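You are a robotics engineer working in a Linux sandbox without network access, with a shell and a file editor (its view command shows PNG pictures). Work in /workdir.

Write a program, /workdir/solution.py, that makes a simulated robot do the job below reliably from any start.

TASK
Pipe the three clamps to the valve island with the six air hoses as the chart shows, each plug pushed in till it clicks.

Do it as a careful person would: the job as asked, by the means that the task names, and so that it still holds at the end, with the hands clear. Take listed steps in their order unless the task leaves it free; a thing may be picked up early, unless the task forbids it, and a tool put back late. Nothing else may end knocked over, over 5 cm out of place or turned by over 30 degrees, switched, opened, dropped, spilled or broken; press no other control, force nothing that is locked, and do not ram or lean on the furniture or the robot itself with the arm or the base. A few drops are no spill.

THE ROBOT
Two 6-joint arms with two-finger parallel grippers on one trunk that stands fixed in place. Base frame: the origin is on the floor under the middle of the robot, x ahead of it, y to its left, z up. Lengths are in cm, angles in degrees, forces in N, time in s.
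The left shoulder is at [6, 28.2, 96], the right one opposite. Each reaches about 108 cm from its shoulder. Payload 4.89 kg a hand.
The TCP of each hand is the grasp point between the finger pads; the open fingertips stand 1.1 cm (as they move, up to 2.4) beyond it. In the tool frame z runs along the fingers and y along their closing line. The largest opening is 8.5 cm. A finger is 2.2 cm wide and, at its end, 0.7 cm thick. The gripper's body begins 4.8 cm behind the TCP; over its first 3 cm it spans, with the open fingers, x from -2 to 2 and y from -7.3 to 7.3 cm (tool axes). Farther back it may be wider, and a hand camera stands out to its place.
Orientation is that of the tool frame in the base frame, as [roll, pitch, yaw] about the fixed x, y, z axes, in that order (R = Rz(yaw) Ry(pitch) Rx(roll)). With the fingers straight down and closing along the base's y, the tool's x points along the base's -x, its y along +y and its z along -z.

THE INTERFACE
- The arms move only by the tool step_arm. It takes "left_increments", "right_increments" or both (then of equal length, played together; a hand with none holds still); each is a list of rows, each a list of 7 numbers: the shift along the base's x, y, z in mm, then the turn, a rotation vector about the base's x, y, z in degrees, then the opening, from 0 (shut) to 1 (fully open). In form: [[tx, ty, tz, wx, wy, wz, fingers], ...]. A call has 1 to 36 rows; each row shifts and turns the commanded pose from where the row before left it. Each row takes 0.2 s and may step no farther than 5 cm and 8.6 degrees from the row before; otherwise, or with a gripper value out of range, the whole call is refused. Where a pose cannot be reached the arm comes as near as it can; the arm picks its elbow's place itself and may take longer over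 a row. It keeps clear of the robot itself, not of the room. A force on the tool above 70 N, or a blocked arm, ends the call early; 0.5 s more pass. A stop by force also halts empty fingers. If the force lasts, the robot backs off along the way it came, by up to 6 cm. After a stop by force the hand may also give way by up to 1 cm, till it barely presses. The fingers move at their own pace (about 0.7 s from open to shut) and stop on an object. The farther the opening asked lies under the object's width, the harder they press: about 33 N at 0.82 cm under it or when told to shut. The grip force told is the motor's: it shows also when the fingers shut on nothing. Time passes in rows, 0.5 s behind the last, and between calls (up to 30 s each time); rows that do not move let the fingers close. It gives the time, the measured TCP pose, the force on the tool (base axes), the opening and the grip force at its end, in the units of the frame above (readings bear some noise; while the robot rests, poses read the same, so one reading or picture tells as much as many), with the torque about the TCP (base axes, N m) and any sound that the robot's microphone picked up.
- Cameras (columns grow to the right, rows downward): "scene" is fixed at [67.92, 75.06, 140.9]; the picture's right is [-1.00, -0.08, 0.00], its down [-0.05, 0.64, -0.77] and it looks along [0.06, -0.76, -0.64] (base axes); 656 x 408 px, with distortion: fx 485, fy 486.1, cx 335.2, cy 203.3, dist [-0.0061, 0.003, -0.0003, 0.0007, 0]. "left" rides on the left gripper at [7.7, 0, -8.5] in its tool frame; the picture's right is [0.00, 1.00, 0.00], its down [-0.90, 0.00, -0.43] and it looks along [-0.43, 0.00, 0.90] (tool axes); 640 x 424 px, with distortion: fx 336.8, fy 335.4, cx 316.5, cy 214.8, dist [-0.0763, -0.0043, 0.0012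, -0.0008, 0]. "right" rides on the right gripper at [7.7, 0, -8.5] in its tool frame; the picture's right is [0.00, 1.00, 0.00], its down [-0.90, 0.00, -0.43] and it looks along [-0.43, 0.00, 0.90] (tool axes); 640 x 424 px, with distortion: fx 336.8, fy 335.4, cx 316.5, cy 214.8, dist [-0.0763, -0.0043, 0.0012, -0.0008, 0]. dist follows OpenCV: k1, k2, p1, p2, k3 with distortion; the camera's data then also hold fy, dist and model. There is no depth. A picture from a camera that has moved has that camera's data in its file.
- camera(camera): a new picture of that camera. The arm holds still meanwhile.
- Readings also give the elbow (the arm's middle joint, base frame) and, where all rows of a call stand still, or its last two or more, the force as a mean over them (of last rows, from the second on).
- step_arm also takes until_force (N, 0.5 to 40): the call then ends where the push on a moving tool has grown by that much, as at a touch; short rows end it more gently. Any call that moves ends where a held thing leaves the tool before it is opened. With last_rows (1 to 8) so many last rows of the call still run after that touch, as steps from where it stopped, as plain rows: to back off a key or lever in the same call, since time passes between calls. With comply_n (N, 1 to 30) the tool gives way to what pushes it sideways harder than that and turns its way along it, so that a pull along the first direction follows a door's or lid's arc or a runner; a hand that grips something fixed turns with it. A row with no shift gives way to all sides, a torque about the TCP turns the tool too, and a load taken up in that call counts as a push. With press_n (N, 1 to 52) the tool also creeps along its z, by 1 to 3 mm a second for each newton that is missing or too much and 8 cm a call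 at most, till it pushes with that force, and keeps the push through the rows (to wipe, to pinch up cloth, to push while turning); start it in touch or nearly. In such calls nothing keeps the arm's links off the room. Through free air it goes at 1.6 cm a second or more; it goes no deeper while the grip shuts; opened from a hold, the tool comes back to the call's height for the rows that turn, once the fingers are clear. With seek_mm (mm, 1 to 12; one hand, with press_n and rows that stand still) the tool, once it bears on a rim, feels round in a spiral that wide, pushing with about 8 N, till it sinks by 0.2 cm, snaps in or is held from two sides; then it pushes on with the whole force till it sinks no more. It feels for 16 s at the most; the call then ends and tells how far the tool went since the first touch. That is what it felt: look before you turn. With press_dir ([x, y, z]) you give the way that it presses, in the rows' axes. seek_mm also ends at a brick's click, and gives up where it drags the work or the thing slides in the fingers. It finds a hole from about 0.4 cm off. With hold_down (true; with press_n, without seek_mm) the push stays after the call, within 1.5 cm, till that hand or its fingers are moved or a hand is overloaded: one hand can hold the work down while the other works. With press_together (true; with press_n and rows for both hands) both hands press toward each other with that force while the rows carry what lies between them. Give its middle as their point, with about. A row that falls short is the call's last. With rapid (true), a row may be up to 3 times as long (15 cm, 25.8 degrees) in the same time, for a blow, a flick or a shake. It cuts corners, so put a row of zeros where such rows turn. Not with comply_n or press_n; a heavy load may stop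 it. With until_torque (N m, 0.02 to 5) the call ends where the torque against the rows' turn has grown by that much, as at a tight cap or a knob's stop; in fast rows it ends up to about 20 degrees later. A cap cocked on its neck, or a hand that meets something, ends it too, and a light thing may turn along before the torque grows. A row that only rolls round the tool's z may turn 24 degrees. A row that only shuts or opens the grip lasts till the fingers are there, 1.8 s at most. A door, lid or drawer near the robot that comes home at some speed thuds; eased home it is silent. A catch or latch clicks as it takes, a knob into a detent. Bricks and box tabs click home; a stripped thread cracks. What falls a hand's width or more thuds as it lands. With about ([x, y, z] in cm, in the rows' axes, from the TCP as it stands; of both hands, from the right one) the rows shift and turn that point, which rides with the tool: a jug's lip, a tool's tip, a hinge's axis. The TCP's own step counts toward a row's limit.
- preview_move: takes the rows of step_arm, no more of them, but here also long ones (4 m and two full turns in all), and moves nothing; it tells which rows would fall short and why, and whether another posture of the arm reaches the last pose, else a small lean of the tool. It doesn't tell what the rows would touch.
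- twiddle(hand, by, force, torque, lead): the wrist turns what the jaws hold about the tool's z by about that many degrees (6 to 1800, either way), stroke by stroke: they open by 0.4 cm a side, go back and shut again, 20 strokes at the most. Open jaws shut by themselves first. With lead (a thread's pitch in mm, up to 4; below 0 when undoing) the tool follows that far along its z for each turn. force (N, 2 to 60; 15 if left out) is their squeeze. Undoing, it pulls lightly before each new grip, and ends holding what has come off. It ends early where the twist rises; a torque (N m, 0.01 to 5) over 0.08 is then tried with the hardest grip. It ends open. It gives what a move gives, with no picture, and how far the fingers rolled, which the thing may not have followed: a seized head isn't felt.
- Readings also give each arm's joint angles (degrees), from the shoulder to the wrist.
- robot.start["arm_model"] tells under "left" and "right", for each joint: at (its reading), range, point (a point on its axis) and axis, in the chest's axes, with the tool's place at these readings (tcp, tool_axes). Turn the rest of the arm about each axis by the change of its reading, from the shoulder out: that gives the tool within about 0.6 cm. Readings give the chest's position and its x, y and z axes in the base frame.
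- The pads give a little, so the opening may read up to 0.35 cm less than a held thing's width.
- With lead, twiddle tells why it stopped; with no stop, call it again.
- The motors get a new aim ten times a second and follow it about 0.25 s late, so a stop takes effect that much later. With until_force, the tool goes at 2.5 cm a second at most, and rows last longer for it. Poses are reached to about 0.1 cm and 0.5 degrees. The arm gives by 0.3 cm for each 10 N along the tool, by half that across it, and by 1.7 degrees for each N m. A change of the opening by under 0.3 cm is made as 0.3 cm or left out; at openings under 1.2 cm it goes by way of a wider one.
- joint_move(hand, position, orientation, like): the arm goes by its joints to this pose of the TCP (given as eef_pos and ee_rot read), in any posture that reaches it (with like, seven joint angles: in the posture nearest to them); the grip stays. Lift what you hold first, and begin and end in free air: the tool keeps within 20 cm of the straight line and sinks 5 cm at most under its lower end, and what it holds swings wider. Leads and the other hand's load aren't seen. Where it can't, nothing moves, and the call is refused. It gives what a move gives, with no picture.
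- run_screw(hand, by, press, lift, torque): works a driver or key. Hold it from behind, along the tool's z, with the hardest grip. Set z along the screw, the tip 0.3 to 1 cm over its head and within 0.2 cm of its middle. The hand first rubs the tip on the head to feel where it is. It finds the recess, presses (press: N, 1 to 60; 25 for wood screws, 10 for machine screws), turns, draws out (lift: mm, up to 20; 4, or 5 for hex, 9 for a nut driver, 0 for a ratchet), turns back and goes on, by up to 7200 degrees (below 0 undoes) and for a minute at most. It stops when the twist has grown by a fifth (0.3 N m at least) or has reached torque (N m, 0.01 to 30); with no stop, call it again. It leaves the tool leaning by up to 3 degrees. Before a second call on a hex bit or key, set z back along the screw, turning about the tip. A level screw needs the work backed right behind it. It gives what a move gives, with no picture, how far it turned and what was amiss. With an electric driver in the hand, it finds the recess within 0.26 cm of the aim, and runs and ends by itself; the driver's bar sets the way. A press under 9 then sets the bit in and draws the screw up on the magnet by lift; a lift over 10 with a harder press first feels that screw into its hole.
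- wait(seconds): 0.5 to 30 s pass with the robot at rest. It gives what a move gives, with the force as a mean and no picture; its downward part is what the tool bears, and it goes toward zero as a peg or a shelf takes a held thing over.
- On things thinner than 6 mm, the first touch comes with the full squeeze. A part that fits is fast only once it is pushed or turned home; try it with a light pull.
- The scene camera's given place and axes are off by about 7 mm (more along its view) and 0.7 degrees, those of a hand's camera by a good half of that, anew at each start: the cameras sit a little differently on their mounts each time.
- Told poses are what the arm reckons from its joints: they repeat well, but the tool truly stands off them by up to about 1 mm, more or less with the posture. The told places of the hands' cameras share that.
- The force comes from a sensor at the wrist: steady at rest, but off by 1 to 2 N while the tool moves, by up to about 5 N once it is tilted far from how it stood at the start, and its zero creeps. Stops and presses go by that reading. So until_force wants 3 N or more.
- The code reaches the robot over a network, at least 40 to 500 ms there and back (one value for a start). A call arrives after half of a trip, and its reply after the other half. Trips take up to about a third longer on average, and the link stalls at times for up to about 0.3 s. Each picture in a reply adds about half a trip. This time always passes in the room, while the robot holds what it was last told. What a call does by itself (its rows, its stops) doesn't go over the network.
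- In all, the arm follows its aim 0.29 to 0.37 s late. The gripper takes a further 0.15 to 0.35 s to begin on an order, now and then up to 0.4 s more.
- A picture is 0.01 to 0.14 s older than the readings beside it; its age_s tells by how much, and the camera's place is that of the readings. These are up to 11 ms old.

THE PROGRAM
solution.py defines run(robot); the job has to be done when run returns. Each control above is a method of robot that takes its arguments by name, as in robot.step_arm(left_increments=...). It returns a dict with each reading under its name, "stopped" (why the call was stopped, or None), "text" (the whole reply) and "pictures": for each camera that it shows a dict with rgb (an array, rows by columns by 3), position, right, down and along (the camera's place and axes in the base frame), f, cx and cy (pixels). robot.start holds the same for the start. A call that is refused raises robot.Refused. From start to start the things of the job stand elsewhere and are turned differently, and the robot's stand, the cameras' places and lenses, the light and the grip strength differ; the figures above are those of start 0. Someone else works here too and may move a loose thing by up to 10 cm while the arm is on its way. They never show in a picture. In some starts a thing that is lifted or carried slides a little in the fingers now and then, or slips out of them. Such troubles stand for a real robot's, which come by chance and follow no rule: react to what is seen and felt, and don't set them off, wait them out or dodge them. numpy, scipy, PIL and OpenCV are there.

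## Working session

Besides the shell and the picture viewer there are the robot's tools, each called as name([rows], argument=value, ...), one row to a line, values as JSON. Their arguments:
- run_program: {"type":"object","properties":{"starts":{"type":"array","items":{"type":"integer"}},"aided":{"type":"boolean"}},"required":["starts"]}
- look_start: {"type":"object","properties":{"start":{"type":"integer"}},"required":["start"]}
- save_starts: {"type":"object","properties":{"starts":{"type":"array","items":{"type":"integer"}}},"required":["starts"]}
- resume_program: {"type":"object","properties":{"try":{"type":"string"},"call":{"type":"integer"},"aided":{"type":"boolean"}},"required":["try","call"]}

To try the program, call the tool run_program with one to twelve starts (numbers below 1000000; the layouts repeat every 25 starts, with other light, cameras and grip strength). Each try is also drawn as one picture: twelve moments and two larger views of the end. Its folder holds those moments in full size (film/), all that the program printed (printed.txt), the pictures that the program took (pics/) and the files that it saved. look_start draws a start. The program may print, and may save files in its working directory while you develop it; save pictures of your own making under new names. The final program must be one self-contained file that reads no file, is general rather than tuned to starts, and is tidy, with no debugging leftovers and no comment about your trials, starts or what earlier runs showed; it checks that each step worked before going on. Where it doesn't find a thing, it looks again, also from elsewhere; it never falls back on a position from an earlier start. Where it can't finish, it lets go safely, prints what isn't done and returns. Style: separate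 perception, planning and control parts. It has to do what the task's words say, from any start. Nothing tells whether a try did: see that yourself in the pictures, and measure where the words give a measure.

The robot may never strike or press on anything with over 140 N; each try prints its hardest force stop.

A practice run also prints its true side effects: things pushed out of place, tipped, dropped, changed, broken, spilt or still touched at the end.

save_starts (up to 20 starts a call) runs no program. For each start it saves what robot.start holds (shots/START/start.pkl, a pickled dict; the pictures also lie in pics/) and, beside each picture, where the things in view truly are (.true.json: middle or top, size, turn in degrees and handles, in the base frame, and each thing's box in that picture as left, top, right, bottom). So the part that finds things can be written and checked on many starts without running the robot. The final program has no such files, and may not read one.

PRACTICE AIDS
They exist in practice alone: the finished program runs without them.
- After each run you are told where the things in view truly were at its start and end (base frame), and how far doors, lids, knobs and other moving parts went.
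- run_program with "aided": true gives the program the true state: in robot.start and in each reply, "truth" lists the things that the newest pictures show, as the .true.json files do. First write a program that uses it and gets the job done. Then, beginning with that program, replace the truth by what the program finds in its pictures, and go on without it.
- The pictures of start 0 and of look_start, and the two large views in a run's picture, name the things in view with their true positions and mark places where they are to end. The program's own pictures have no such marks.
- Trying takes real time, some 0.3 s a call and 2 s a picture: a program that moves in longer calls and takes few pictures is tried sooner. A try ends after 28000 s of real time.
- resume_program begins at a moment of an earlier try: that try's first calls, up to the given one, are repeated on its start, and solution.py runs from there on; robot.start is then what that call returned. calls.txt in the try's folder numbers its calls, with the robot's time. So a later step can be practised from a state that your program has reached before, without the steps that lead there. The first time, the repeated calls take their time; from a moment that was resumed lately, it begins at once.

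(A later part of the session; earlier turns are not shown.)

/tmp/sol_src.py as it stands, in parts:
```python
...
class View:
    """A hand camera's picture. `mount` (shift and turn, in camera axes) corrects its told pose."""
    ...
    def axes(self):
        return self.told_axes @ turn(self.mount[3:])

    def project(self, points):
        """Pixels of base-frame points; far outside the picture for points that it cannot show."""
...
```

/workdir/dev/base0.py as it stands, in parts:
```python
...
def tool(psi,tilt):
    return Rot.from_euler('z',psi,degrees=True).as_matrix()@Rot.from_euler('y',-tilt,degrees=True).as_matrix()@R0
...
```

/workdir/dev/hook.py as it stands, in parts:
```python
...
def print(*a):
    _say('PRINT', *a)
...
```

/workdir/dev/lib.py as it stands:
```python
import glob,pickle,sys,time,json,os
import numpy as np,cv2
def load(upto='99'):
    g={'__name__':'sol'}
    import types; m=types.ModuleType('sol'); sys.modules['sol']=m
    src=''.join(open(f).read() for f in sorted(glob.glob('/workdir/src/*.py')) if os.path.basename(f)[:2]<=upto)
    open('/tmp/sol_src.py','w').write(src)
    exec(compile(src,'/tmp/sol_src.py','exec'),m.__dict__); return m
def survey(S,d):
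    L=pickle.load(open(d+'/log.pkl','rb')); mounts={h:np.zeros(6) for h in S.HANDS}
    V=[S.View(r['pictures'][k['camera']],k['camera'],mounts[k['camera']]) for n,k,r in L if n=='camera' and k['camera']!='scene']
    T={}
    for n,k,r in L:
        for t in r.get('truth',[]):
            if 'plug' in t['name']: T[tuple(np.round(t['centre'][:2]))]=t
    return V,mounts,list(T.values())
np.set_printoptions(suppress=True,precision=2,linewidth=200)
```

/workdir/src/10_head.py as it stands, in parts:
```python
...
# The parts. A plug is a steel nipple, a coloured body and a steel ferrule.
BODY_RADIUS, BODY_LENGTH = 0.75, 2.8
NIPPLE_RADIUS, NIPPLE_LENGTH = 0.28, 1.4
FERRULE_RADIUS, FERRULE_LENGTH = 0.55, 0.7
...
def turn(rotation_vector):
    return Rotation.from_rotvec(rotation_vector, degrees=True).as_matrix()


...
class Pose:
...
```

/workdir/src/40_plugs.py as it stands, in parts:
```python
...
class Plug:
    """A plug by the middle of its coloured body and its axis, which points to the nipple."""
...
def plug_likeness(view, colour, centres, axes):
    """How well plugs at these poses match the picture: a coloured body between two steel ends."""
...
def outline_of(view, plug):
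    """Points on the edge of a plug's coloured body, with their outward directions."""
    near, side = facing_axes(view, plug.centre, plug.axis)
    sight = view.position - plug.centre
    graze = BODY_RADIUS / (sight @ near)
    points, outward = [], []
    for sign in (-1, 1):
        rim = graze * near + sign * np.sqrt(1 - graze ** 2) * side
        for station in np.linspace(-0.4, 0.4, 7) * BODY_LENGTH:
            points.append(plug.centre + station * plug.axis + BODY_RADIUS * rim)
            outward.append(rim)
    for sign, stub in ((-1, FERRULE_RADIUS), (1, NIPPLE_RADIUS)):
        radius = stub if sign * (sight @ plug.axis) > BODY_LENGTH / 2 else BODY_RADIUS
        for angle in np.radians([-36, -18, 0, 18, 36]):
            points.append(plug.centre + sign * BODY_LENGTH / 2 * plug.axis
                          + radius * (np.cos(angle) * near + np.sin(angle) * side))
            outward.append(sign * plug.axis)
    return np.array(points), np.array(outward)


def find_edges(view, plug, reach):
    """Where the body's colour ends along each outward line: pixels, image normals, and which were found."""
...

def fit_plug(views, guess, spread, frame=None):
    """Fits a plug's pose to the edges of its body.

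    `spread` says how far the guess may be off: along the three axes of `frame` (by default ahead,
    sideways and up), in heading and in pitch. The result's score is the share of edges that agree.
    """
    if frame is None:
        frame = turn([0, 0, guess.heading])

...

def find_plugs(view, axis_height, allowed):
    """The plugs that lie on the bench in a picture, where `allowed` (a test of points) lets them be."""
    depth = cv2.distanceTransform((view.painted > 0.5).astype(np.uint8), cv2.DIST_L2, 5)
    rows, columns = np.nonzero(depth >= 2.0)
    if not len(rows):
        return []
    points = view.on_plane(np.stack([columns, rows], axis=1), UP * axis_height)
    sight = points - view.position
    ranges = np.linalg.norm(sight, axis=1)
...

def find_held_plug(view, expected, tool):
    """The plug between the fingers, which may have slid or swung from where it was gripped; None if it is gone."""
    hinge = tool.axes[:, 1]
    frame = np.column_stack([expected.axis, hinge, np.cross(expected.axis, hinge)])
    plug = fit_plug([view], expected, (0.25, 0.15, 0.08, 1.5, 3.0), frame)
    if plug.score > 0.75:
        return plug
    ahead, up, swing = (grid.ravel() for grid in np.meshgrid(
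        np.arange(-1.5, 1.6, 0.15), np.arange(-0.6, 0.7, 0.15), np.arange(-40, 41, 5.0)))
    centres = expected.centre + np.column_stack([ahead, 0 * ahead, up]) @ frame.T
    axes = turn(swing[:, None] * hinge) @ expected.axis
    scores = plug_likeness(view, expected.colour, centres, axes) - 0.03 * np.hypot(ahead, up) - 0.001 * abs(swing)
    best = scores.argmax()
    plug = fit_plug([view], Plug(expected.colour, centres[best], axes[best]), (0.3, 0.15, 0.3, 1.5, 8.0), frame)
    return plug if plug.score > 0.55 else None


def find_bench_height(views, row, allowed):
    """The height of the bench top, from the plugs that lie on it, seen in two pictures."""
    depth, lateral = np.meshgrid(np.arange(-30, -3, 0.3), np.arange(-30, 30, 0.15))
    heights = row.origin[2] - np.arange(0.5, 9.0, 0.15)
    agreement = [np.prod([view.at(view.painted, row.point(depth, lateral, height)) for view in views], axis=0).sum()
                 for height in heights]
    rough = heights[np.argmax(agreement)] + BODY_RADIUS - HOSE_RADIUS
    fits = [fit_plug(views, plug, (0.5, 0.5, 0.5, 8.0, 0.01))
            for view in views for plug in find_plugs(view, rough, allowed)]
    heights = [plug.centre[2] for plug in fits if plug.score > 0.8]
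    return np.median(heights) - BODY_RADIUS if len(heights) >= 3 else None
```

```bash
cd /workdir && python3 - <<'EOF'
p='src/10_head.py'; s=open(p).read()
s=s.replace("BODY_RADIUS, BODY_LENGTH = 0.75, 2.8\n","BODY_RADIUS, BODY_LENGTH, BODY_BEVEL = 0.75, 2.8, 0.1\n")
open(p,'w').write(s)
p='src/40_plugs.py'; s=open(p).read()
s=s.replace('''            points.append(plug.centre + sign * BODY_LENGTH / 2 * plug.axis
''','''            points.append(plug.centre + sign * (BODY_LENGTH / 2 - BODY_BEVEL) * plug.axis
''')
s=s.replace("np.linspace(-0.4, 0.4, 7) * BODY_LENGTH","np.linspace(-0.25, 0.4, 7) * BODY_LENGTH")
a=s.index('def fit_plug('); b=s.index('def find_plugs(')
s=s[:a]+'''def fit_plug(views, guess, spread, frame=None, start=(0, 0, 0, 0, 0), width_slack=0.6):
    """Fits a plug's pose to the edges of its body.

    `spread` says how far the guess may be off: along the three axes of `frame` (by default ahead,
    sideways and up), in heading and in pitch. The fit begins at the offsets `start`. The body may seem
    `width_slack` pixels too wide or narrow. The result's score is the share of edges that agree.
    """
    if frame is None:
        frame = turn([0, 0, guess.heading])
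    on_side = np.arange(24) < 14

    def posed(x):
        axis = turn(frame[:, 2] * x[3]) @ turn(frame[:, 1] * -x[4]) @ guess.axis
        return Plug(guess.colour, guess.centre + frame @ x[:3], axis)

    def errors(x, edges):
        plug, swell = posed(x), np.where(on_side, x[5], x[6])
        return np.concatenate([(((view.project(outline_of(view, plug)[0]) - pixels) * normals).sum(axis=1) + swell)[found]
                               for view, (pixels, normals, found) in zip(views, edges)])

    x, prior = np.array([*start, 0.0, 0.0]), np.array([*spread, width_slack, 0.6])
    for reach in (0.6, 0.35):
        edges = [find_edges(view, posed(x), reach) for view in views]
        for _ in range(3):
            error = errors(x, edges)
            slope = np.array([(errors(x + step, edges) - error) / 0.01 for step in 0.01 * np.eye(len(x))]).T
            weight = 1 / (0.7 ** 2 + error ** 2 / 2)
            x = x - np.linalg.solve(slope.T * weight @ slope + np.diag(prior ** -2),
                                    slope.T * weight @ error + x / prior ** 2)
    plug = posed(x)
    plug.score = (abs(errors(x, edges)) < 1.5).sum() / (len(on_side) * len(views))
    return plug


'''+s[b:]
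a=s.index('def find_held_plug('); b=s.index('def find_bench_height(')
s=s[:a]+'''def find_held_plug(view, expected, tool):
    """The plug between the fingers, which may have slid or swung from where it was gripped; None if it is gone."""
    hinge = tool.axes[:, 1]
    frame = np.column_stack([expected.axis, hinge, np.cross(expected.axis, hinge)])
    ahead, swing = (grid.ravel() for grid in np.meshgrid(np.arange(-2.0, 2.0, 0.1), np.arange(-30, 41, 5.0)))
    scores = plug_likeness(view, expected.colour, expected.centre + ahead[:, None] * expected.axis,
                           turn(-swing[:, None] * hinge) @ expected.axis)
    best = np.argmax(scores - 0.03 * abs(ahead) - 0.001 * abs(swing))
    fits = [fit_plug([view], expected, (0.25, 0.15, 0.06, 0.5, 1.0), frame, width_slack=3),
            fit_plug([view], expected, (0.4, 0.15, 0.2, 0.5, 15.0), frame, (ahead[best], 0, 0, 0, swing[best]), 3)]
    plug = fits[1] if fits[1].score > fits[0].score + 0.1 else fits[0]
    return (plug if plug.score > 0.55 else None), fits, (ahead[best], swing[best], scores[best])


'''+s[b:]
open(p,'w').write(s)
EOF
cd dev && cat > t4.py <<'EOF'
from lib import *
S=load()
H=pickle.load(open(sys.argv[1],'rb')); R=[]; ims=[]
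for run,n,rv,e,t in H:
    v=S.View(*rv); p=S.Plug(*e); tool=S.Pose(*t)
    r,fits,g=S.find_held_plug(v,p,tool)
    print(run[-7:],n,v.hand[0],p.colour[0],' | '.join('%s p%.1f s%.2f'%(f.centre-p.centre,np.degrees(np.arcsin(f.axis[2])-np.arcsin(p.axis[2])),f.score) for f in fits),np.array(g),fits.index(r) if r else None)
EOF
python3 t4.py held009.pkl
```

```text
_start0 33 l r [0.03 0.16 0.  ] p0.3 s0.88 | [ 0.08  0.17 -0.03] p1.0 s0.83 [-0.1   5.    0.89] 0
_start0 48 l r [0.13 0.21 0.01] p0.2 s0.75 | [ 0.15  0.21 -0.  ] p0.9 s0.83 [0.   5.   0.84] 0
_start0 63 l b [0.18 0.14 0.02] p0.3 s0.88 | [0.2  0.14 0.  ] p0.9 s0.88 [0.   5.   0.88] 0
_start0 123 r r [0.16 0.08 0.01] p0.0 s0.88 | [0.17 0.08 0.  ] p0.0 s0.88 [-0.1   0.    0.92] 0
_start0 138 r r [ 0.18  0.08 -0.03] p-2.2 s0.92 | [ 0.09  0.08 -0.  ] p-6.5 s0.92 [0.   0.   0.91] 0
_start0 153 r b [-0.03  0.09 -0.01] p-0.0 s0.96 | [ 0.02  0.08 -0.05] p0.1 s0.96 [-0.2   5.    0.95] 0
_start0 168 l b [-0.03  0.18  0.  ] p0.4 s0.88 | [ 0.02  0.18 -0.03] p1.5 s0.88 [-0.2  5.   0.9] 0
_start0 183 r r [ 0.    0.07 -0.01] p-0.1 s0.92 | [ 0.04  0.07 -0.03] p-0.1 s0.92 [-0.1   0.    0.94] 0
_start0 198 r r [-0.11  0.15 -0.01] p0.2 s0.67 | [-0.06  0.14 -0.03] p1.0 s0.67 [-0.3   0.    0.56] 0
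_start0 222 r b [-0.1   0.08 -0.01] p0.1 s0.83 | [-0.01  0.07 -0.08] p0.6 s0.83 [-0.4   0.    0.93] 0
_start3 33 r b [-0.01  0.12  0.  ] p0.3 s0.92 | [ 0.02  0.11 -0.02] p1.0 s0.88 [-0.2   0.    0.95] 0
_start3 48 r b [0.03 0.12 0.01] p0.2 s0.92 | [ 0.04  0.12 -0.  ] p1.0 s0.92 [-0.1   0.    0.97] 0
_start3 74 l b [-0.05  0.01  0.  ] p0.4 s0.88 | [-0.01  0.01 -0.02] p1.3 s0.88 [-0.1  5.   1. ] 0
_start3 89 l r [-0.09  0.06 -0.  ] p0.3 s0.96 | [-0.02  0.06 -0.05] p1.3 s0.96 [-0.3  0.   1. ] 0
_start3 104 r r [-0.27  0.12 -0.02] p0.1 s0.58 | [ 0.08  0.11 -0.02] p-12.2 s0.79 [  0.   -15.     0.86] 1
_start3 140 l b [0.01 0.04 0.  ] p0.3 s0.83 | [ 0.05  0.04 -0.02] p1.1 s0.83 [-0.1  0.   1. ] 0
_start3 164 l r [-0.01  0.06  0.  ] p0.2 s0.92 | [ 0.01  0.06 -0.02] p0.7 s0.96 [-0.2  0.   1. ] 0
_start3 188 r b [-0.12  0.1  -0.01] p0.4 s1.00 | [-0.03  0.1  -0.06] p1.6 s0.96 [-0.3   5.    0.95] 0
_start3 212 r r [-0.06  0.09  0.  ] p0.6 s0.96 | [ 0.03  0.09 -0.05] p2.0 s1.00 [-0.2   5.    0.96] 0
_start3 274 r r [ 0.15  0.13 -0.01] p-0.6 s0.58 | [0.19 0.13 0.03] p-6.2 s0.75 [  0.2  -10.     0.81] 1
_start3 312 l r [-0.01  0.06 -0.  ] p-0.1 s0.96 | [ 0.02  0.05 -0.02] p0.0 s0.88 [-0.3   0.    0.99] 0
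_start5 36 r b [0.09 0.02 0.01] p0.2 s0.92 | [ 0.11  0.02 -0.01] p0.7 s0.92 [0. 0. 1.] 0
_start5 51 r b [0.06 0.05 0.01] p0.2 s0.96 | [ 0.07  0.05 -0.  ] p0.6 s0.96 [-0.1   5.    0.99] 0
_start5 66 l r [-0.07  0.11  0.  ] p0.5 s1.00 | [ 0.01  0.11 -0.04] p1.7 s0.96 [-0.2   5.    0.93] 0
_start5 90 r b [-0.01  0.03  0.  ] p0.5 s0.92 | [ 0.08  0.03 -0.05] p1.9 s0.92 [-0.2  5.   1. ] 0
_start5 137 r r [-0.08  0.04 -0.01] p-0.2 s0.96 | [-0.04  0.04 -0.05] p-0.3 s0.96 [-0.2  0.   1. ] 0
_start5 152 r r [ 0.04  0.04 -0.  ] p0.0 s0.96 | [ 0.08  0.04 -0.03] p0.3 s0.96 [-0.1  0.   1. ] 0
_start5 167 l r [-0.08  0.11 -0.  ] p0.5 s1.00 | [ 0.02  0.11 -0.07] p1.9 s1.00 [-0.3   5.    0.91] 0
_start5 198 l r [-0.13  0.14 -0.01] p0.1 s0.54 | [0.24 0.15 0.06] p-15.0 s0.88 [  0.2  -10.     0.72] 1
_start5 213 l b [0.12 0.16 0.01] p0.5 s0.88 | [ 0.18  0.15 -0.02] p1.7 s0.92 [0.   5.   0.83] 0
_start5 228 l b [0.02 0.11 0.  ] p0.1 s0.96 | [ 0.05  0.11 -0.02] p0.5 s0.96 [-0.1  5.   0.9] 0
```

```bash
cd /workdir && ls && ls src dev runs && wc -l src/*.py && cat src/10_head.py src/20_view.py
```

```text
dev
pics
runs
shots
solution.py
src
start0
v
dev:
ba0.py
base0.py
brief.py
build.sh
cal008.pkl
cap_held.py
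col.py
extra.py
held009.pkl
hook.py
lib.py
obs0.pkl
pics.py
replay.py
sheet.py
t1.py
t2.py
t3.py
t4.py
tri0.py

runs:
003_start0
004_start0
005_start0
006_start0
007_start0
008_start1
008_start10
008_start12
008_start15
008_start2
008_start25
008_start3
008_start4
008_start5
008_start6
008_start7
008_start8
009_start0
009_start3
009_start5

src:
10_head.py
20_view.py
30_ports.py
40_plugs.py
50_hoses.py
60_scene.py
70_planning.py
80_control.py
   81 src/10_head.py
  106 src/20_view.py
  189 src/30_ports.py
  183 src/40_plugs.py
   51 src/50_hoses.py
  148 src/60_scene.py
  186 src/70_planning.py
  256 src/80_control.py
 1200 total
"""Pipe three clamps to a valve island with six push-in air hoses.

The program has three parts:
  perception  finds ports, labels, plugs and hoses in the hand cameras' pictures,
  planning    assigns hoses to ports and chooses hands, grasps and views,
  control     moves the arms, and grips, carries and pushes in the plugs.

Lengths are in cm and angles in degrees, in the robot's base frame.
"""
import itertools
from dataclasses import dataclass, field
from functools import cached_property

import cv2
import numpy as np
from scipy.optimize import least_squares, linear_sum_assignment
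from scipy.spatial.transform import Rotation

HANDS = ("left", "right")
SIDE = {"left": 1.0, "right": -1.0}
COLOURS = ("blue", "red")
UP = np.array([0.0, 0.0, 1.0])

# The parts. A plug is a steel nipple, a coloured body and a steel ferrule.
BODY_RADIUS, BODY_LENGTH, BODY_BEVEL = 0.75, 2.8, 0.1
NIPPLE_RADIUS, NIPPLE_LENGTH = 0.28, 1.4
FERRULE_RADIUS, FERRULE_LENGTH = 0.55, 0.7
HOSE_RADIUS, HOSE_LENGTH = 0.24, 40.5
RING_DIAMETER, PORT_PITCH = 1.55, 4.1
PORT_COUNT, PLUGS_PER_COLOUR = 12, 6

# The gripper, with the fingers nearly shut.
FINGER_REACH, FINGER_WIDTH, FINGER_THICKNESS = 2.35, 2.2, 0.7
FULL_OPENING = 8.5
CAMERA_PLACE = np.array([7.7, 0.0, -8.5])


def unit(v):
    return v / np.linalg.norm(v, axis=-1, keepdims=True)


def turn(rotation_vector):
    return Rotation.from_rotvec(rotation_vector, degrees=True).as_matrix()


def turn_between(a, b):
    """The rotation vector that takes orientation a to orientation b."""
    return Rotation.from_matrix(b @ a.T).as_rotvec(degrees=True)


def direction(heading, pitch=0.0):
    h, p = np.radians(heading), np.radians(pitch)
    return np.stack([np.cos(h) * np.cos(p), np.sin(h) * np.cos(p), np.sin(p) + 0 * h], axis=-1)


def heading_of(v):
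    return np.degrees(np.arctan2(v[..., 1], v[..., 0]))


def wrap(angle):
    return (angle + 180.0) % 360.0 - 180.0


def ramp(value, low, high):
    return np.clip((value - low) / (high - low), 0.0, 1.0)


def tool_axes(heading, tilt, lean=0.0):
    """Fingers down and closing across `heading`, swung `tilt` towards it and `lean` about it."""
    return turn([0, 0, heading]) @ turn([lean, 0, 0]) @ turn([0, -tilt, 0]) @ np.diag([-1.0, 1.0, -1.0])


@dataclass
class Pose:
    position: np.ndarray
    axes: np.ndarray

    def moved(self, shift):
        return Pose(self.position + shift, self.axes)


# ======================================================================================
# Perception
# ======================================================================================

class View:
    """A hand camera's picture. `mount` (shift and turn, in camera axes) corrects its told pose."""

    def __init__(self, picture, hand, mount):
        self.hand, self.mount = hand, mount
        self.rgb = np.asarray(picture["rgb"])
        self.told_position = np.array(picture["position"], float)
        axes = np.array([picture["right"], picture["down"], picture["along"]], float).T
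        self.told_axes = Rotation.from_matrix(axes).as_matrix()
        self.focal = np.array([picture["f"], picture.get("fy", picture["f"])], float)
        self.centre = np.array([picture["cx"], picture["cy"]], float)
        self.distortion = np.array(picture.get("dist", np.zeros(5)), float)

    @property
    def position(self):
        return self.told_position + self.told_axes @ self.mount[:3]

    @property
    def axes(self):
        return self.told_axes @ turn(self.mount[3:])

    def project(self, points):
        """Pixels of base-frame points; far outside the picture for points that it cannot show."""
        local = (np.asarray(points) - self.position) @ self.axes
        depth = np.maximum(local[..., 2], 1e-3)
        x, y = local[..., 0] / depth, local[..., 1] / depth
        k1, k2, p1, p2, k3 = self.distortion
        r2 = x * x + y * y
        bounded = np.minimum(r2, 2.5)
        gain = 1 + bounded * (k1 + bounded * (k2 + bounded * k3))
        u = x * gain + 2 * p1 * x * y + p2 * (r2 + 2 * x * x)
        v = y * gain + p1 * (r2 + 2 * y * y) + 2 * p2 * x * y
        pixels = np.stack([u, v], axis=-1) * self.focal + self.centre
        return np.where((r2 < 2.5)[..., None], pixels, -999.0)

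    def local_rays(self, pixels):
        matrix = np.array([[self.focal[0], 0, self.centre[0]], [0, self.focal[1], self.centre[1]], [0, 0, 1]])
        flat = np.asarray(pixels, float).reshape(-1, 1, 2)
        xy = cv2.undistortPointsIter(flat, matrix, self.distortion, None, None, (cv2.TERM_CRITERIA_COUNT, 12, 0))
        rays = np.concatenate([xy[:, 0], np.ones((len(flat), 1))], axis=1)
        return unit(rays).reshape(np.shape(pixels)[:-1] + (3,))

    def rays(self, pixels):
        return self.local_rays(pixels) @ self.axes.T

    def on_plane(self, pixels, point, normal=UP):
        rays = self.rays(pixels)
        return self.position + rays * (((point - self.position) @ normal) / (rays @ normal))[..., None]

    @staticmethod
    def sample(image, pixels, outside=0.0):
        flat = np.asarray(pixels, np.float32).reshape(-1, 2)
        padded = np.zeros((-(-max(len(flat), 1) // 1024), 1024, 2), np.float32)
        padded.reshape(-1, 2)[:len(flat)] = flat
        values = cv2.remap(image, padded, None, cv2.INTER_LINEAR, borderValue=outside)
        return values.reshape(-1)[:len(flat)].reshape(np.shape(pixels)[:-1])

    def at(self, image, points, outside=0.0):
        return self.sample(image, self.project(points), outside)

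    def shows(self, points):
        return self.at(self.hidden, points, outside=1.0) < 0.5

    @cached_property
    def balanced(self):
        """The colour planes, scaled so that the grey bench top is 1 in each."""
        image = cv2.GaussianBlur(self.rgb.astype(np.float32), (0, 0), 0.6)
        bench = np.median(image[:int(0.6 * len(image)):4, ::4].reshape(-1, 3), axis=0)
        return cv2.split(image / np.maximum(bench, 8.0))

    @cached_property
    def brightness(self):
        return sum(self.balanced) / 3

    @cached_property
    def tint(self):
        """How strongly each pixel leans to a colour, whatever light falls on it: 0 for grey."""
        r, g, b = self.balanced
        return {"red": (r - np.maximum(g, b)) / (r + 0.15),
                "blue": (b - r) / (b + 0.15),
                "yellow": (np.minimum(r, g) - b) / (g + 0.15)}

    @cached_property
    def paint(self):
        """How surely each pixel shows a hose or a plug body of a colour, from 0 to 1."""
        return {colour: ramp(self.tint[colour], 0.18, 0.42) for colour in COLOURS}

    @cached_property
    def painted(self):
        return np.maximum(*self.paint.values())

    @cached_property
    def hidden(self):
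        """1 where the gripper's own dark fingers fill the picture."""
        dark = (self.brightness < 0.42) & (np.maximum(self.tint["red"], self.tint["blue"]) < 0.25)
        dark[:int(0.56 * len(dark))] = False
        dark = cv2.morphologyEx(dark.astype(np.uint8), cv2.MORPH_OPEN, np.ones((11, 11), np.uint8))
        labels = cv2.connectedComponents(dark)[1]
        fingers = np.isin(labels, [k for k in np.unique(labels[-1]) if k])
        return cv2.dilate(fingers.astype(np.float32), np.ones((5, 5), np.uint8))
```

```bash
cd /workdir && cat src/30_ports.py src/40_plugs.py
```

```text
# ---- ports ---------------------------------------------------------------------------

@dataclass
class Ring:
    """A round patch of colour in a picture, which may be the collar of a port."""
    view: View
    colour: str
    pixel: np.ndarray
    span: float

    def fits(self, point):
        diameter = self.span * np.linalg.norm(point - self.view.position)
        return 0.65 < diameter / RING_DIAMETER < 1.4


@dataclass(eq=False)
class Port:
    colour: str
    position: np.ndarray
    axis: np.ndarray = None


def find_rings(view):
    rings = []
    height, width = view.rgb.shape[:2]
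    for colour, level in (("blue", 0.2), ("red", 0.3)):
        tint = view.tint[colour]
        outlines = cv2.findContours((tint > level).astype(np.uint8), cv2.RETR_EXTERNAL, cv2.CHAIN_APPROX_NONE)[0]
        for outline in outlines:
            x, y, w, h = cv2.boundingRect(outline)
            if min(w, h) < 5 or max(w, h) > 70 or min(x, y, width - x - w, height - y - h) < 4:
                continue
            window = np.s_[y - 3:y + h + 3, x - 3:x + w + 3]
            disc = np.zeros((h + 6, w + 6), np.uint8)
            cv2.drawContours(disc, [outline], 0, 1, cv2.FILLED, offset=(3 - x, 3 - y))
            shape = cv2.moments(disc)
            small, large = np.linalg.eigvalsh([[shape["mu20"], shape["mu11"]], [shape["mu11"], shape["mu02"]]])
            roundness = shape["m00"] ** 2 / (4 * np.pi * np.sqrt(max(small * large, 1e-9)))
            if roundness < 0.95 or large > 7 * small or view.hidden[window].any():
                continue
            soft = ramp(tint[window], level - 0.08, level + 0.08) * cv2.dilate(disc, np.ones((3, 3), np.uint8))
            mass = cv2.moments(np.maximum(soft, cv2.erode(disc, np.ones((3, 3), np.uint8))).astype(np.float32))
            pixel = np.array([mass["m10"], mass["m01"]]) / mass["m00"] + (x - 3, y - 3)
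            rays = view.local_rays(outline[:, 0])
            span = np.linalg.norm(rays[:, None] - rays[None], axis=-1).max() + 0.7 / view.focal[0]
            rings.append(Ring(view, colour, pixel, span))
    return rings


def meeting_point(first, second):
    """Where the rays to two rings pass closest, and by how much they miss."""
    rays = np.array([ring.view.rays(ring.pixel) for ring in (first, second)])
    origins = np.array([ring.view.position for ring in (first, second)])
    ranges = np.linalg.lstsq(rays.T * (1, -1), origins[1] - origins[0], rcond=None)[0]
    ends = origins + np.maximum(ranges, 0)[:, None] * rays
    return ends.mean(axis=0), np.linalg.norm(ends[0] - ends[1])


def find_port_row(rings):
    """The longest level row of rings that two views of one camera agree on: its middle and direction."""
    points, colours = [], []
    for first, second in itertools.combinations(rings, 2):
        if first.colour == second.colour and first.view.hand == second.view.hand and first.view is not second.view:
            point, miss = meeting_point(first, second)
            parallax = np.linalg.norm(unit(point - first.view.position) - unit(point - second.view.position))
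            if miss < 0.6 and parallax > 0.15 and first.fits(point) and second.fits(point):
                points.append(point)
                colours.append(first.colour)
    points, colours, best = np.array(points), np.array(colours), []
    for a, b in itertools.combinations(range(len(points)), 2):
        along = (points[b] - points[a]) * (1, 1, 0)
        if np.linalg.norm(along) < 7 or abs(unit(along)[1]) < 0.7:
            continue
        offsets = points - (points[a] + points[b]) / 2
        near = np.linalg.norm(np.cross(offsets, unit(along)), axis=1) < 1.3
        blue, red = points[near & (colours == "blue")], points[near & (colours == "red")]
        paired = abs(np.linalg.norm(blue[:, None] - red[None], axis=-1) - PORT_PITCH) < 0.8
        row = [*blue[paired.any(axis=1)], *red[paired.any(axis=0)]]
        best = max(best, row, key=len)
    if len(best) < 5:
        return None
    best = np.array(best)
    slope = np.polyfit(best[:, 1], best[:, 0], 1)[0]
    across = unit(np.array([slope, 1.0, 0.0]))
    middle = best.mean(axis=0)
    reach = (best - middle) @ across
    return middle + across * (reach.max() + reach.min()) / 2, across


def gather_ports(rings, middle, across, slack):
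    """Group the rings that lie on the row into ports, from left to right, each with its sightings."""
    sightings = []
    for ring in rings:
        ray, origin = ring.view.rays(ring.pixel), ring.view.position
        reach, place = np.linalg.lstsq(np.array([ray, -across]).T, middle - origin, rcond=None)[0]
        point = middle + place * across
        if reach > 0 and np.linalg.norm(origin + reach * ray - point) < slack and ring.fits(point):
            sightings.append((place, ring))
    ports = []
    for colour in COLOURS:
        own = sorted((s for s in sightings if s[1].colour == colour), key=lambda s: s[0])
        breaks = np.flatnonzero(np.diff([place for place, _ in own]) > 2.0) + 1
        for group in np.split(np.arange(len(own)), breaks):
            if len(group) >= 2:
                place = np.median([own[k][0] for k in group])
                ports.append((Port(colour, middle + place * across), [own[k][1] for k in group]))
    return sorted(ports, key=lambda entry: -entry[0].position @ across)


def adjust_ports_and_mounts(gathered, mounts):
    """Bundle adjustment: refines the ports' places and each camera's seat on its hand, in place."""
    rings = [ring for _, seen in gathered for ring in seen]
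    views = list({id(ring.view): ring.view for ring in rings}.values())
    port_of = np.array([k for k, (_, seen) in enumerate(gathered) for _ in seen])
    view_of = np.array([views.index(ring.view) for ring in rings])
    hand_of = np.array([HANDS.index(ring.view.hand) for ring in rings])
    rays = np.array([ring.view.local_rays(ring.pixel) for ring in rings])
    origins = np.array([ring.view.told_position for ring in rings])
    axes = np.array([ring.view.told_axes for ring in rings])
    count = len(gathered)

    def unpack(x):
        return x[:12].reshape(2, 6), x[12:12 + 3 * count].reshape(-1, 3), x[12 + 3 * count:].reshape(-1, 3)

    def misfit(x):
        seats, places, wander = unpack(x)
        local = np.einsum("nij,ni->nj", axes, places[port_of] - origins - wander[view_of]) - seats[hand_of, :3]
        local = np.einsum("nij,ni->nj", turn(seats[:, 3:])[hand_of], local)
        error = (unit(local) - rays) / 0.0007
        error /= (1 + (error ** 2).sum(axis=1, keepdims=True) / 4) ** 0.35
        spread = places - places.mean(axis=0)
        off_line = spread[:, 0] - spread[:, 1] * (spread[:, 0] @ spread[:, 1]) / (spread[:, 1] @ spread[:, 1])
        return np.concatenate([error.ravel(), seats.ravel() / 0.4, wander.ravel() / 0.04,
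                               spread[:, 2] / 0.05, off_line / 0.1])

    start = np.concatenate([mounts[hand] for hand in HANDS] + [port.position for port, _ in gathered]
                           + [np.zeros(3 * len(views))])
    seats, places, _ = unpack(least_squares(misfit, start, method="lm", ftol=1e-4, x_scale=0.1).x)
    for hand, seat in zip(HANDS, seats):
        mounts[hand][:] = seat
    across = unit(np.array([np.polyfit(places[:, 1], places[:, 0], 1)[0], 1.0, 0.0]))
    for (port, _), place in zip(gathered, places):
        port.position, port.axis = place, np.cross(across, UP)
    return places.mean(axis=0), across


def locate_ports(views, mounts):
    """All ports that the views show, from left to right; calibrates the cameras on the way."""
    rings = [ring for view in views for ring in find_rings(view)]
    row = find_port_row(rings)
    if row is None:
        return []
    for slack in (1.4, 0.4):
        gathered = gather_ports(rings, *row, slack)
        if len(gathered) < 4:
            return []
        row = adjust_ports_and_mounts(gathered, mounts)
    return [port for port, _ in gathered]


def find_fall(profiles, steps, level):
    """Along each profile, the step nearest to zero at which it falls below `level`, and whether it does."""
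    falls = (profiles[:, :-1] >= level) & (profiles[:, 1:] < level)
    index = np.argmin(np.where(falls, abs(steps[:-1]), np.inf), axis=1)
    rows = np.arange(len(profiles))
    inner, outer = profiles[rows, index], profiles[rows, index + 1]
    return steps[index] + (steps[1] - steps[0]) * (inner - level) / np.maximum(inner - outer, 1e-6), falls.any(axis=1)


def sight_port(view, port):
    """Where a close picture puts a free port on its block's face; its known place if the collar is hidden."""
    angles = np.linspace(0, 2 * np.pi, 32, endpoint=False)
    plane = np.array([np.cross(UP, port.axis), UP])
    outward = np.column_stack([np.cos(angles), np.sin(angles)])
    steps = np.linspace(-0.3, 0.3, 31)
    shift = np.zeros(2)
    for _ in range(2):
        lines = port.position + (shift + outward[:, None] * (RING_DIAMETER / 2 + steps)[:, None]) @ plane
        profiles = view.at(view.tint[port.colour], lines)
        inside, outside = np.percentile(profiles[:, :12], 80), max(np.median(profiles[:, 22:]), 0.0)
        offsets, found = find_fall(profiles, steps, (inside + outside) / 2)
        if found.sum() < 14 or inside - outside < 0.12:
            return port.position
        fit = least_squares(lambda x: np.append(outward[found] @ x[:2] + x[2] - offsets[found], x[2] / 2),
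                            np.zeros(3), loss="cauchy", f_scale=0.03)
        shift += fit.x[:2]
    return port.position + shift @ plane


# ---- plugs ---------------------------------------------------------------------------

@dataclass(eq=False)
class Plug:
    """A plug by the middle of its coloured body and its axis, which points to the nipple."""
    colour: str
    centre: np.ndarray
    axis: np.ndarray
    score: float = 1.0
    port: Port = None

    @property
    def heading(self):
        return heading_of(self.axis)

    @property
    def tip(self):
        return self.centre + self.axis * (BODY_LENGTH / 2 + NIPPLE_LENGTH)

    @property
    def tail(self):
        return self.centre - self.axis * (BODY_LENGTH / 2 + FERRULE_LENGTH)


def seated_plug(port):
    return Plug(port.colour, port.position - port.axis * BODY_LENGTH / 2, port.axis)


def facing_axes(view, centre, axis):
    """Two unit vectors across a plug's axis: towards the camera, and sideways to it."""
    side = unit(np.cross(axis, view.position - centre))
    return np.cross(side, axis), side


def plug_likeness(view, colour, centres, axes):
    """How well plugs at these poses match the picture: a coloured body between two steel ends."""
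    near, side = facing_axes(view, centres, axes)
    other = view.paint[COLOURS[1 - COLOURS.index(colour)]]
    half = BODY_LENGTH / 2

    def share(image, stations, radius, angles):
        t, a = (grid.ravel() for grid in np.meshgrid(stations, np.radians(angles)))
        frame = np.stack([axes, near, side], axis=-2)
        offsets = np.stack([t, radius * np.cos(a), radius * np.sin(a)], axis=-1)
        return view.at(image, centres[..., None, :] + offsets @ frame).mean(axis=-1)

    own = view.paint[colour]
    body = share(own + 0.45 * other, np.linspace(0.25 - half, half - 0.25, 5), BODY_RADIUS, (-52, -20, 20, 52))
    ferrule = share(own, [-half - 0.5 * FERRULE_LENGTH], FERRULE_RADIUS, (-50, 0, 50))
    nose = share(own, [half + 0.35, half + 0.7], BODY_RADIUS, (-45, 0, 45))
    flanks = share(own, (-0.9, 0.0, 0.9), BODY_RADIUS + 0.4, (-90, 90))
    hose = share(own + 0.5 * other, -half - FERRULE_LENGTH - np.array([0.45, 0.8, 1.15]), HOSE_RADIUS, [0])
    return body - 0.35 * ferrule - 0.35 * nose - 0.3 * flanks + 0.25 * (hose - 1)


def outline_of(view, plug):
    """Points on the edge of a plug's coloured body, with their outward directions."""
    near, side = facing_axes(view, plug.centre, plug.axis)
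    sight = view.position - plug.centre
    graze = BODY_RADIUS / (sight @ near)
    points, outward = [], []
    for sign in (-1, 1):
        rim = graze * near + sign * np.sqrt(1 - graze ** 2) * side
        for station in np.linspace(-0.25, 0.4, 7) * BODY_LENGTH:
            points.append(plug.centre + station * plug.axis + BODY_RADIUS * rim)
            outward.append(rim)
    for sign, stub in ((-1, FERRULE_RADIUS), (1, NIPPLE_RADIUS)):
        radius = stub if sign * (sight @ plug.axis) > BODY_LENGTH / 2 else BODY_RADIUS
        for angle in np.radians([-36, -18, 0, 18, 36]):
            points.append(plug.centre + sign * (BODY_LENGTH / 2 - BODY_BEVEL) * plug.axis
                          + radius * (np.cos(angle) * near + np.sin(angle) * side))
            outward.append(sign * plug.axis)
    return np.array(points), np.array(outward)


def find_edges(view, plug, reach):
    """Where the body's colour ends along each outward line: pixels, image normals, and which were found."""
    points, outward = outline_of(view, plug)
    pixels = view.project(points)
    normals = unit(view.project(points + 0.1 * outward) - pixels)
    scale = view.focal[0] / np.linalg.norm(plug.centre - view.position)
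    steps = np.linspace(-1, 1, 41) * max(3.0, reach * scale)
    lines = pixels[:, None] + steps[:, None] * normals[:, None]
    profiles = view.sample(view.tint[plug.colour], lines)
    offsets, found = find_fall(profiles, steps, 0.55 * max(np.percentile(profiles[:, :15], 75), 0.4))
    return pixels + offsets[:, None] * normals, normals, found


def fit_plug(views, guess, spread, frame=None, start=(0, 0, 0, 0, 0), width_slack=0.6):
    """Fits a plug's pose to the edges of its body.

    `spread` says how far the guess may be off: along the three axes of `frame` (by default ahead,
    sideways and up), in heading and in pitch. The fit begins at the offsets `start`. The body may seem
    `width_slack` pixels too wide or narrow. The result's score is the share of edges that agree.
    """
    if frame is None:
        frame = turn([0, 0, guess.heading])
    on_side = np.arange(24) < 14

    def posed(x):
        axis = turn(frame[:, 2] * x[3]) @ turn(frame[:, 1] * -x[4]) @ guess.axis
        return Plug(guess.colour, guess.centre + frame @ x[:3], axis)

    def errors(x, edges):
        plug, swell = posed(x), np.where(on_side, x[5], x[6])
        return np.concatenate([(((view.project(outline_of(view, plug)[0]) - pixels) * normals).sum(axis=1) + swell)[found]
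                               for view, (pixels, normals, found) in zip(views, edges)])

    x, prior = np.array([*start, 0.0, 0.0]), np.array([*spread, width_slack, 0.6])
    for reach in (0.6, 0.35):
        edges = [find_edges(view, posed(x), reach) for view in views]
        for _ in range(3):
            error = errors(x, edges)
            slope = np.array([(errors(x + step, edges) - error) / 0.01 for step in 0.01 * np.eye(len(x))]).T
            weight = 1 / (0.7 ** 2 + error ** 2 / 2)
            x = x - np.linalg.solve(slope.T * weight @ slope + np.diag(prior ** -2),
                                    slope.T * weight @ error + x / prior ** 2)
    plug = posed(x)
    plug.score = (abs(errors(x, edges)) < 1.5).sum() / (len(on_side) * len(views))
    return plug


def find_plugs(view, axis_height, allowed):
    """The plugs that lie on the bench in a picture, where `allowed` (a test of points) lets them be."""
    depth = cv2.distanceTransform((view.painted > 0.5).astype(np.uint8), cv2.DIST_L2, 5)
    rows, columns = np.nonzero(depth >= 2.0)
    if not len(rows):
        return []
    points = view.on_plane(np.stack([columns, rows], axis=1), UP * axis_height)
    sight = points - view.position
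    ranges = np.linalg.norm(sight, axis=1)
    keep = (depth[rows, columns] * ranges / view.focal[0] > 0.47) & (sight @ view.axes[:, 2] > 0) & (ranges < 75)
    points = points[keep & allowed(points)]
    points = np.unique(np.round(points / 0.25) * 0.25 * (1, 1, 0) + UP * axis_height, axis=0)
    headings = np.arange(-180.0, 180.0, 10.0)
    found = []
    for colour in COLOURS:
        nearby = cv2.dilate(view.paint[colour], np.ones((9, 9), np.uint8))
        spots = points[view.at(nearby, points) > 0.5]
        if not len(spots):
            continue
        centres, axes = np.broadcast_arrays(spots[:, None], direction(headings)[None])
        scores = plug_likeness(view, colour, centres, axes)
        found += [Plug(colour, spots[k], direction(headings[scores[k].argmax()]), scores[k].max())
                  for k in np.flatnonzero(scores.max(axis=1) > 0.5)]
    plugs = []
    for plug in sorted(found, key=lambda p: -p.score):
        if all(abs((plug.centre - p.centre) @ p.axis) > 2.4
               or np.linalg.norm(np.cross(plug.centre - p.centre, p.axis)) > 1.2 for p in plugs):
            plugs.append(plug)
    for plug in plugs:
        fitted = fit_plug([view], plug, (0.3, 0.2, 0.001, 8.0, 0.01))
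        plug.centre, plug.axis = fitted.centre, fitted.axis
    return plugs


def find_held_plug(view, expected, tool):
    """The plug between the fingers, which may have slid or swung from where it was gripped; None if it is gone."""
    hinge = tool.axes[:, 1]
    frame = np.column_stack([expected.axis, hinge, np.cross(expected.axis, hinge)])
    ahead, swing = (grid.ravel() for grid in np.meshgrid(np.arange(-2.0, 2.0, 0.1), np.arange(-30, 41, 5.0)))
    scores = plug_likeness(view, expected.colour, expected.centre + ahead[:, None] * expected.axis,
                           turn(-swing[:, None] * hinge) @ expected.axis)
    best = np.argmax(scores - 0.03 * abs(ahead) - 0.001 * abs(swing))
    fits = [fit_plug([view], expected, (0.25, 0.15, 0.06, 0.5, 1.0), frame, width_slack=3),
            fit_plug([view], expected, (0.4, 0.15, 0.2, 0.5, 15.0), frame, (ahead[best], 0, 0, 0, swing[best]), 3)]
    plug = fits[1] if fits[1].score > fits[0].score + 0.1 else fits[0]
    return (plug if plug.score > 0.55 else None), fits, (ahead[best], swing[best], scores[best])


def find_bench_height(views, row, allowed):
    """The height of the bench top, from the plugs that lie on it, seen in two pictures."""
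    depth, lateral = np.meshgrid(np.arange(-30, -3, 0.3), np.arange(-30, 30, 0.15))
    heights = row.origin[2] - np.arange(0.5, 9.0, 0.15)
    agreement = [np.prod([view.at(view.painted, row.point(depth, lateral, height)) for view in views], axis=0).sum()
                 for height in heights]
    rough = heights[np.argmax(agreement)] + BODY_RADIUS - HOSE_RADIUS
    fits = [fit_plug(views, plug, (0.5, 0.5, 0.5, 8.0, 0.01))
            for view in views for plug in find_plugs(view, rough, allowed)]
    heights = [plug.centre[2] for plug in fits if plug.score > 0.8]
    return np.median(heights) - BODY_RADIUS if len(heights) >= 3 else None
```

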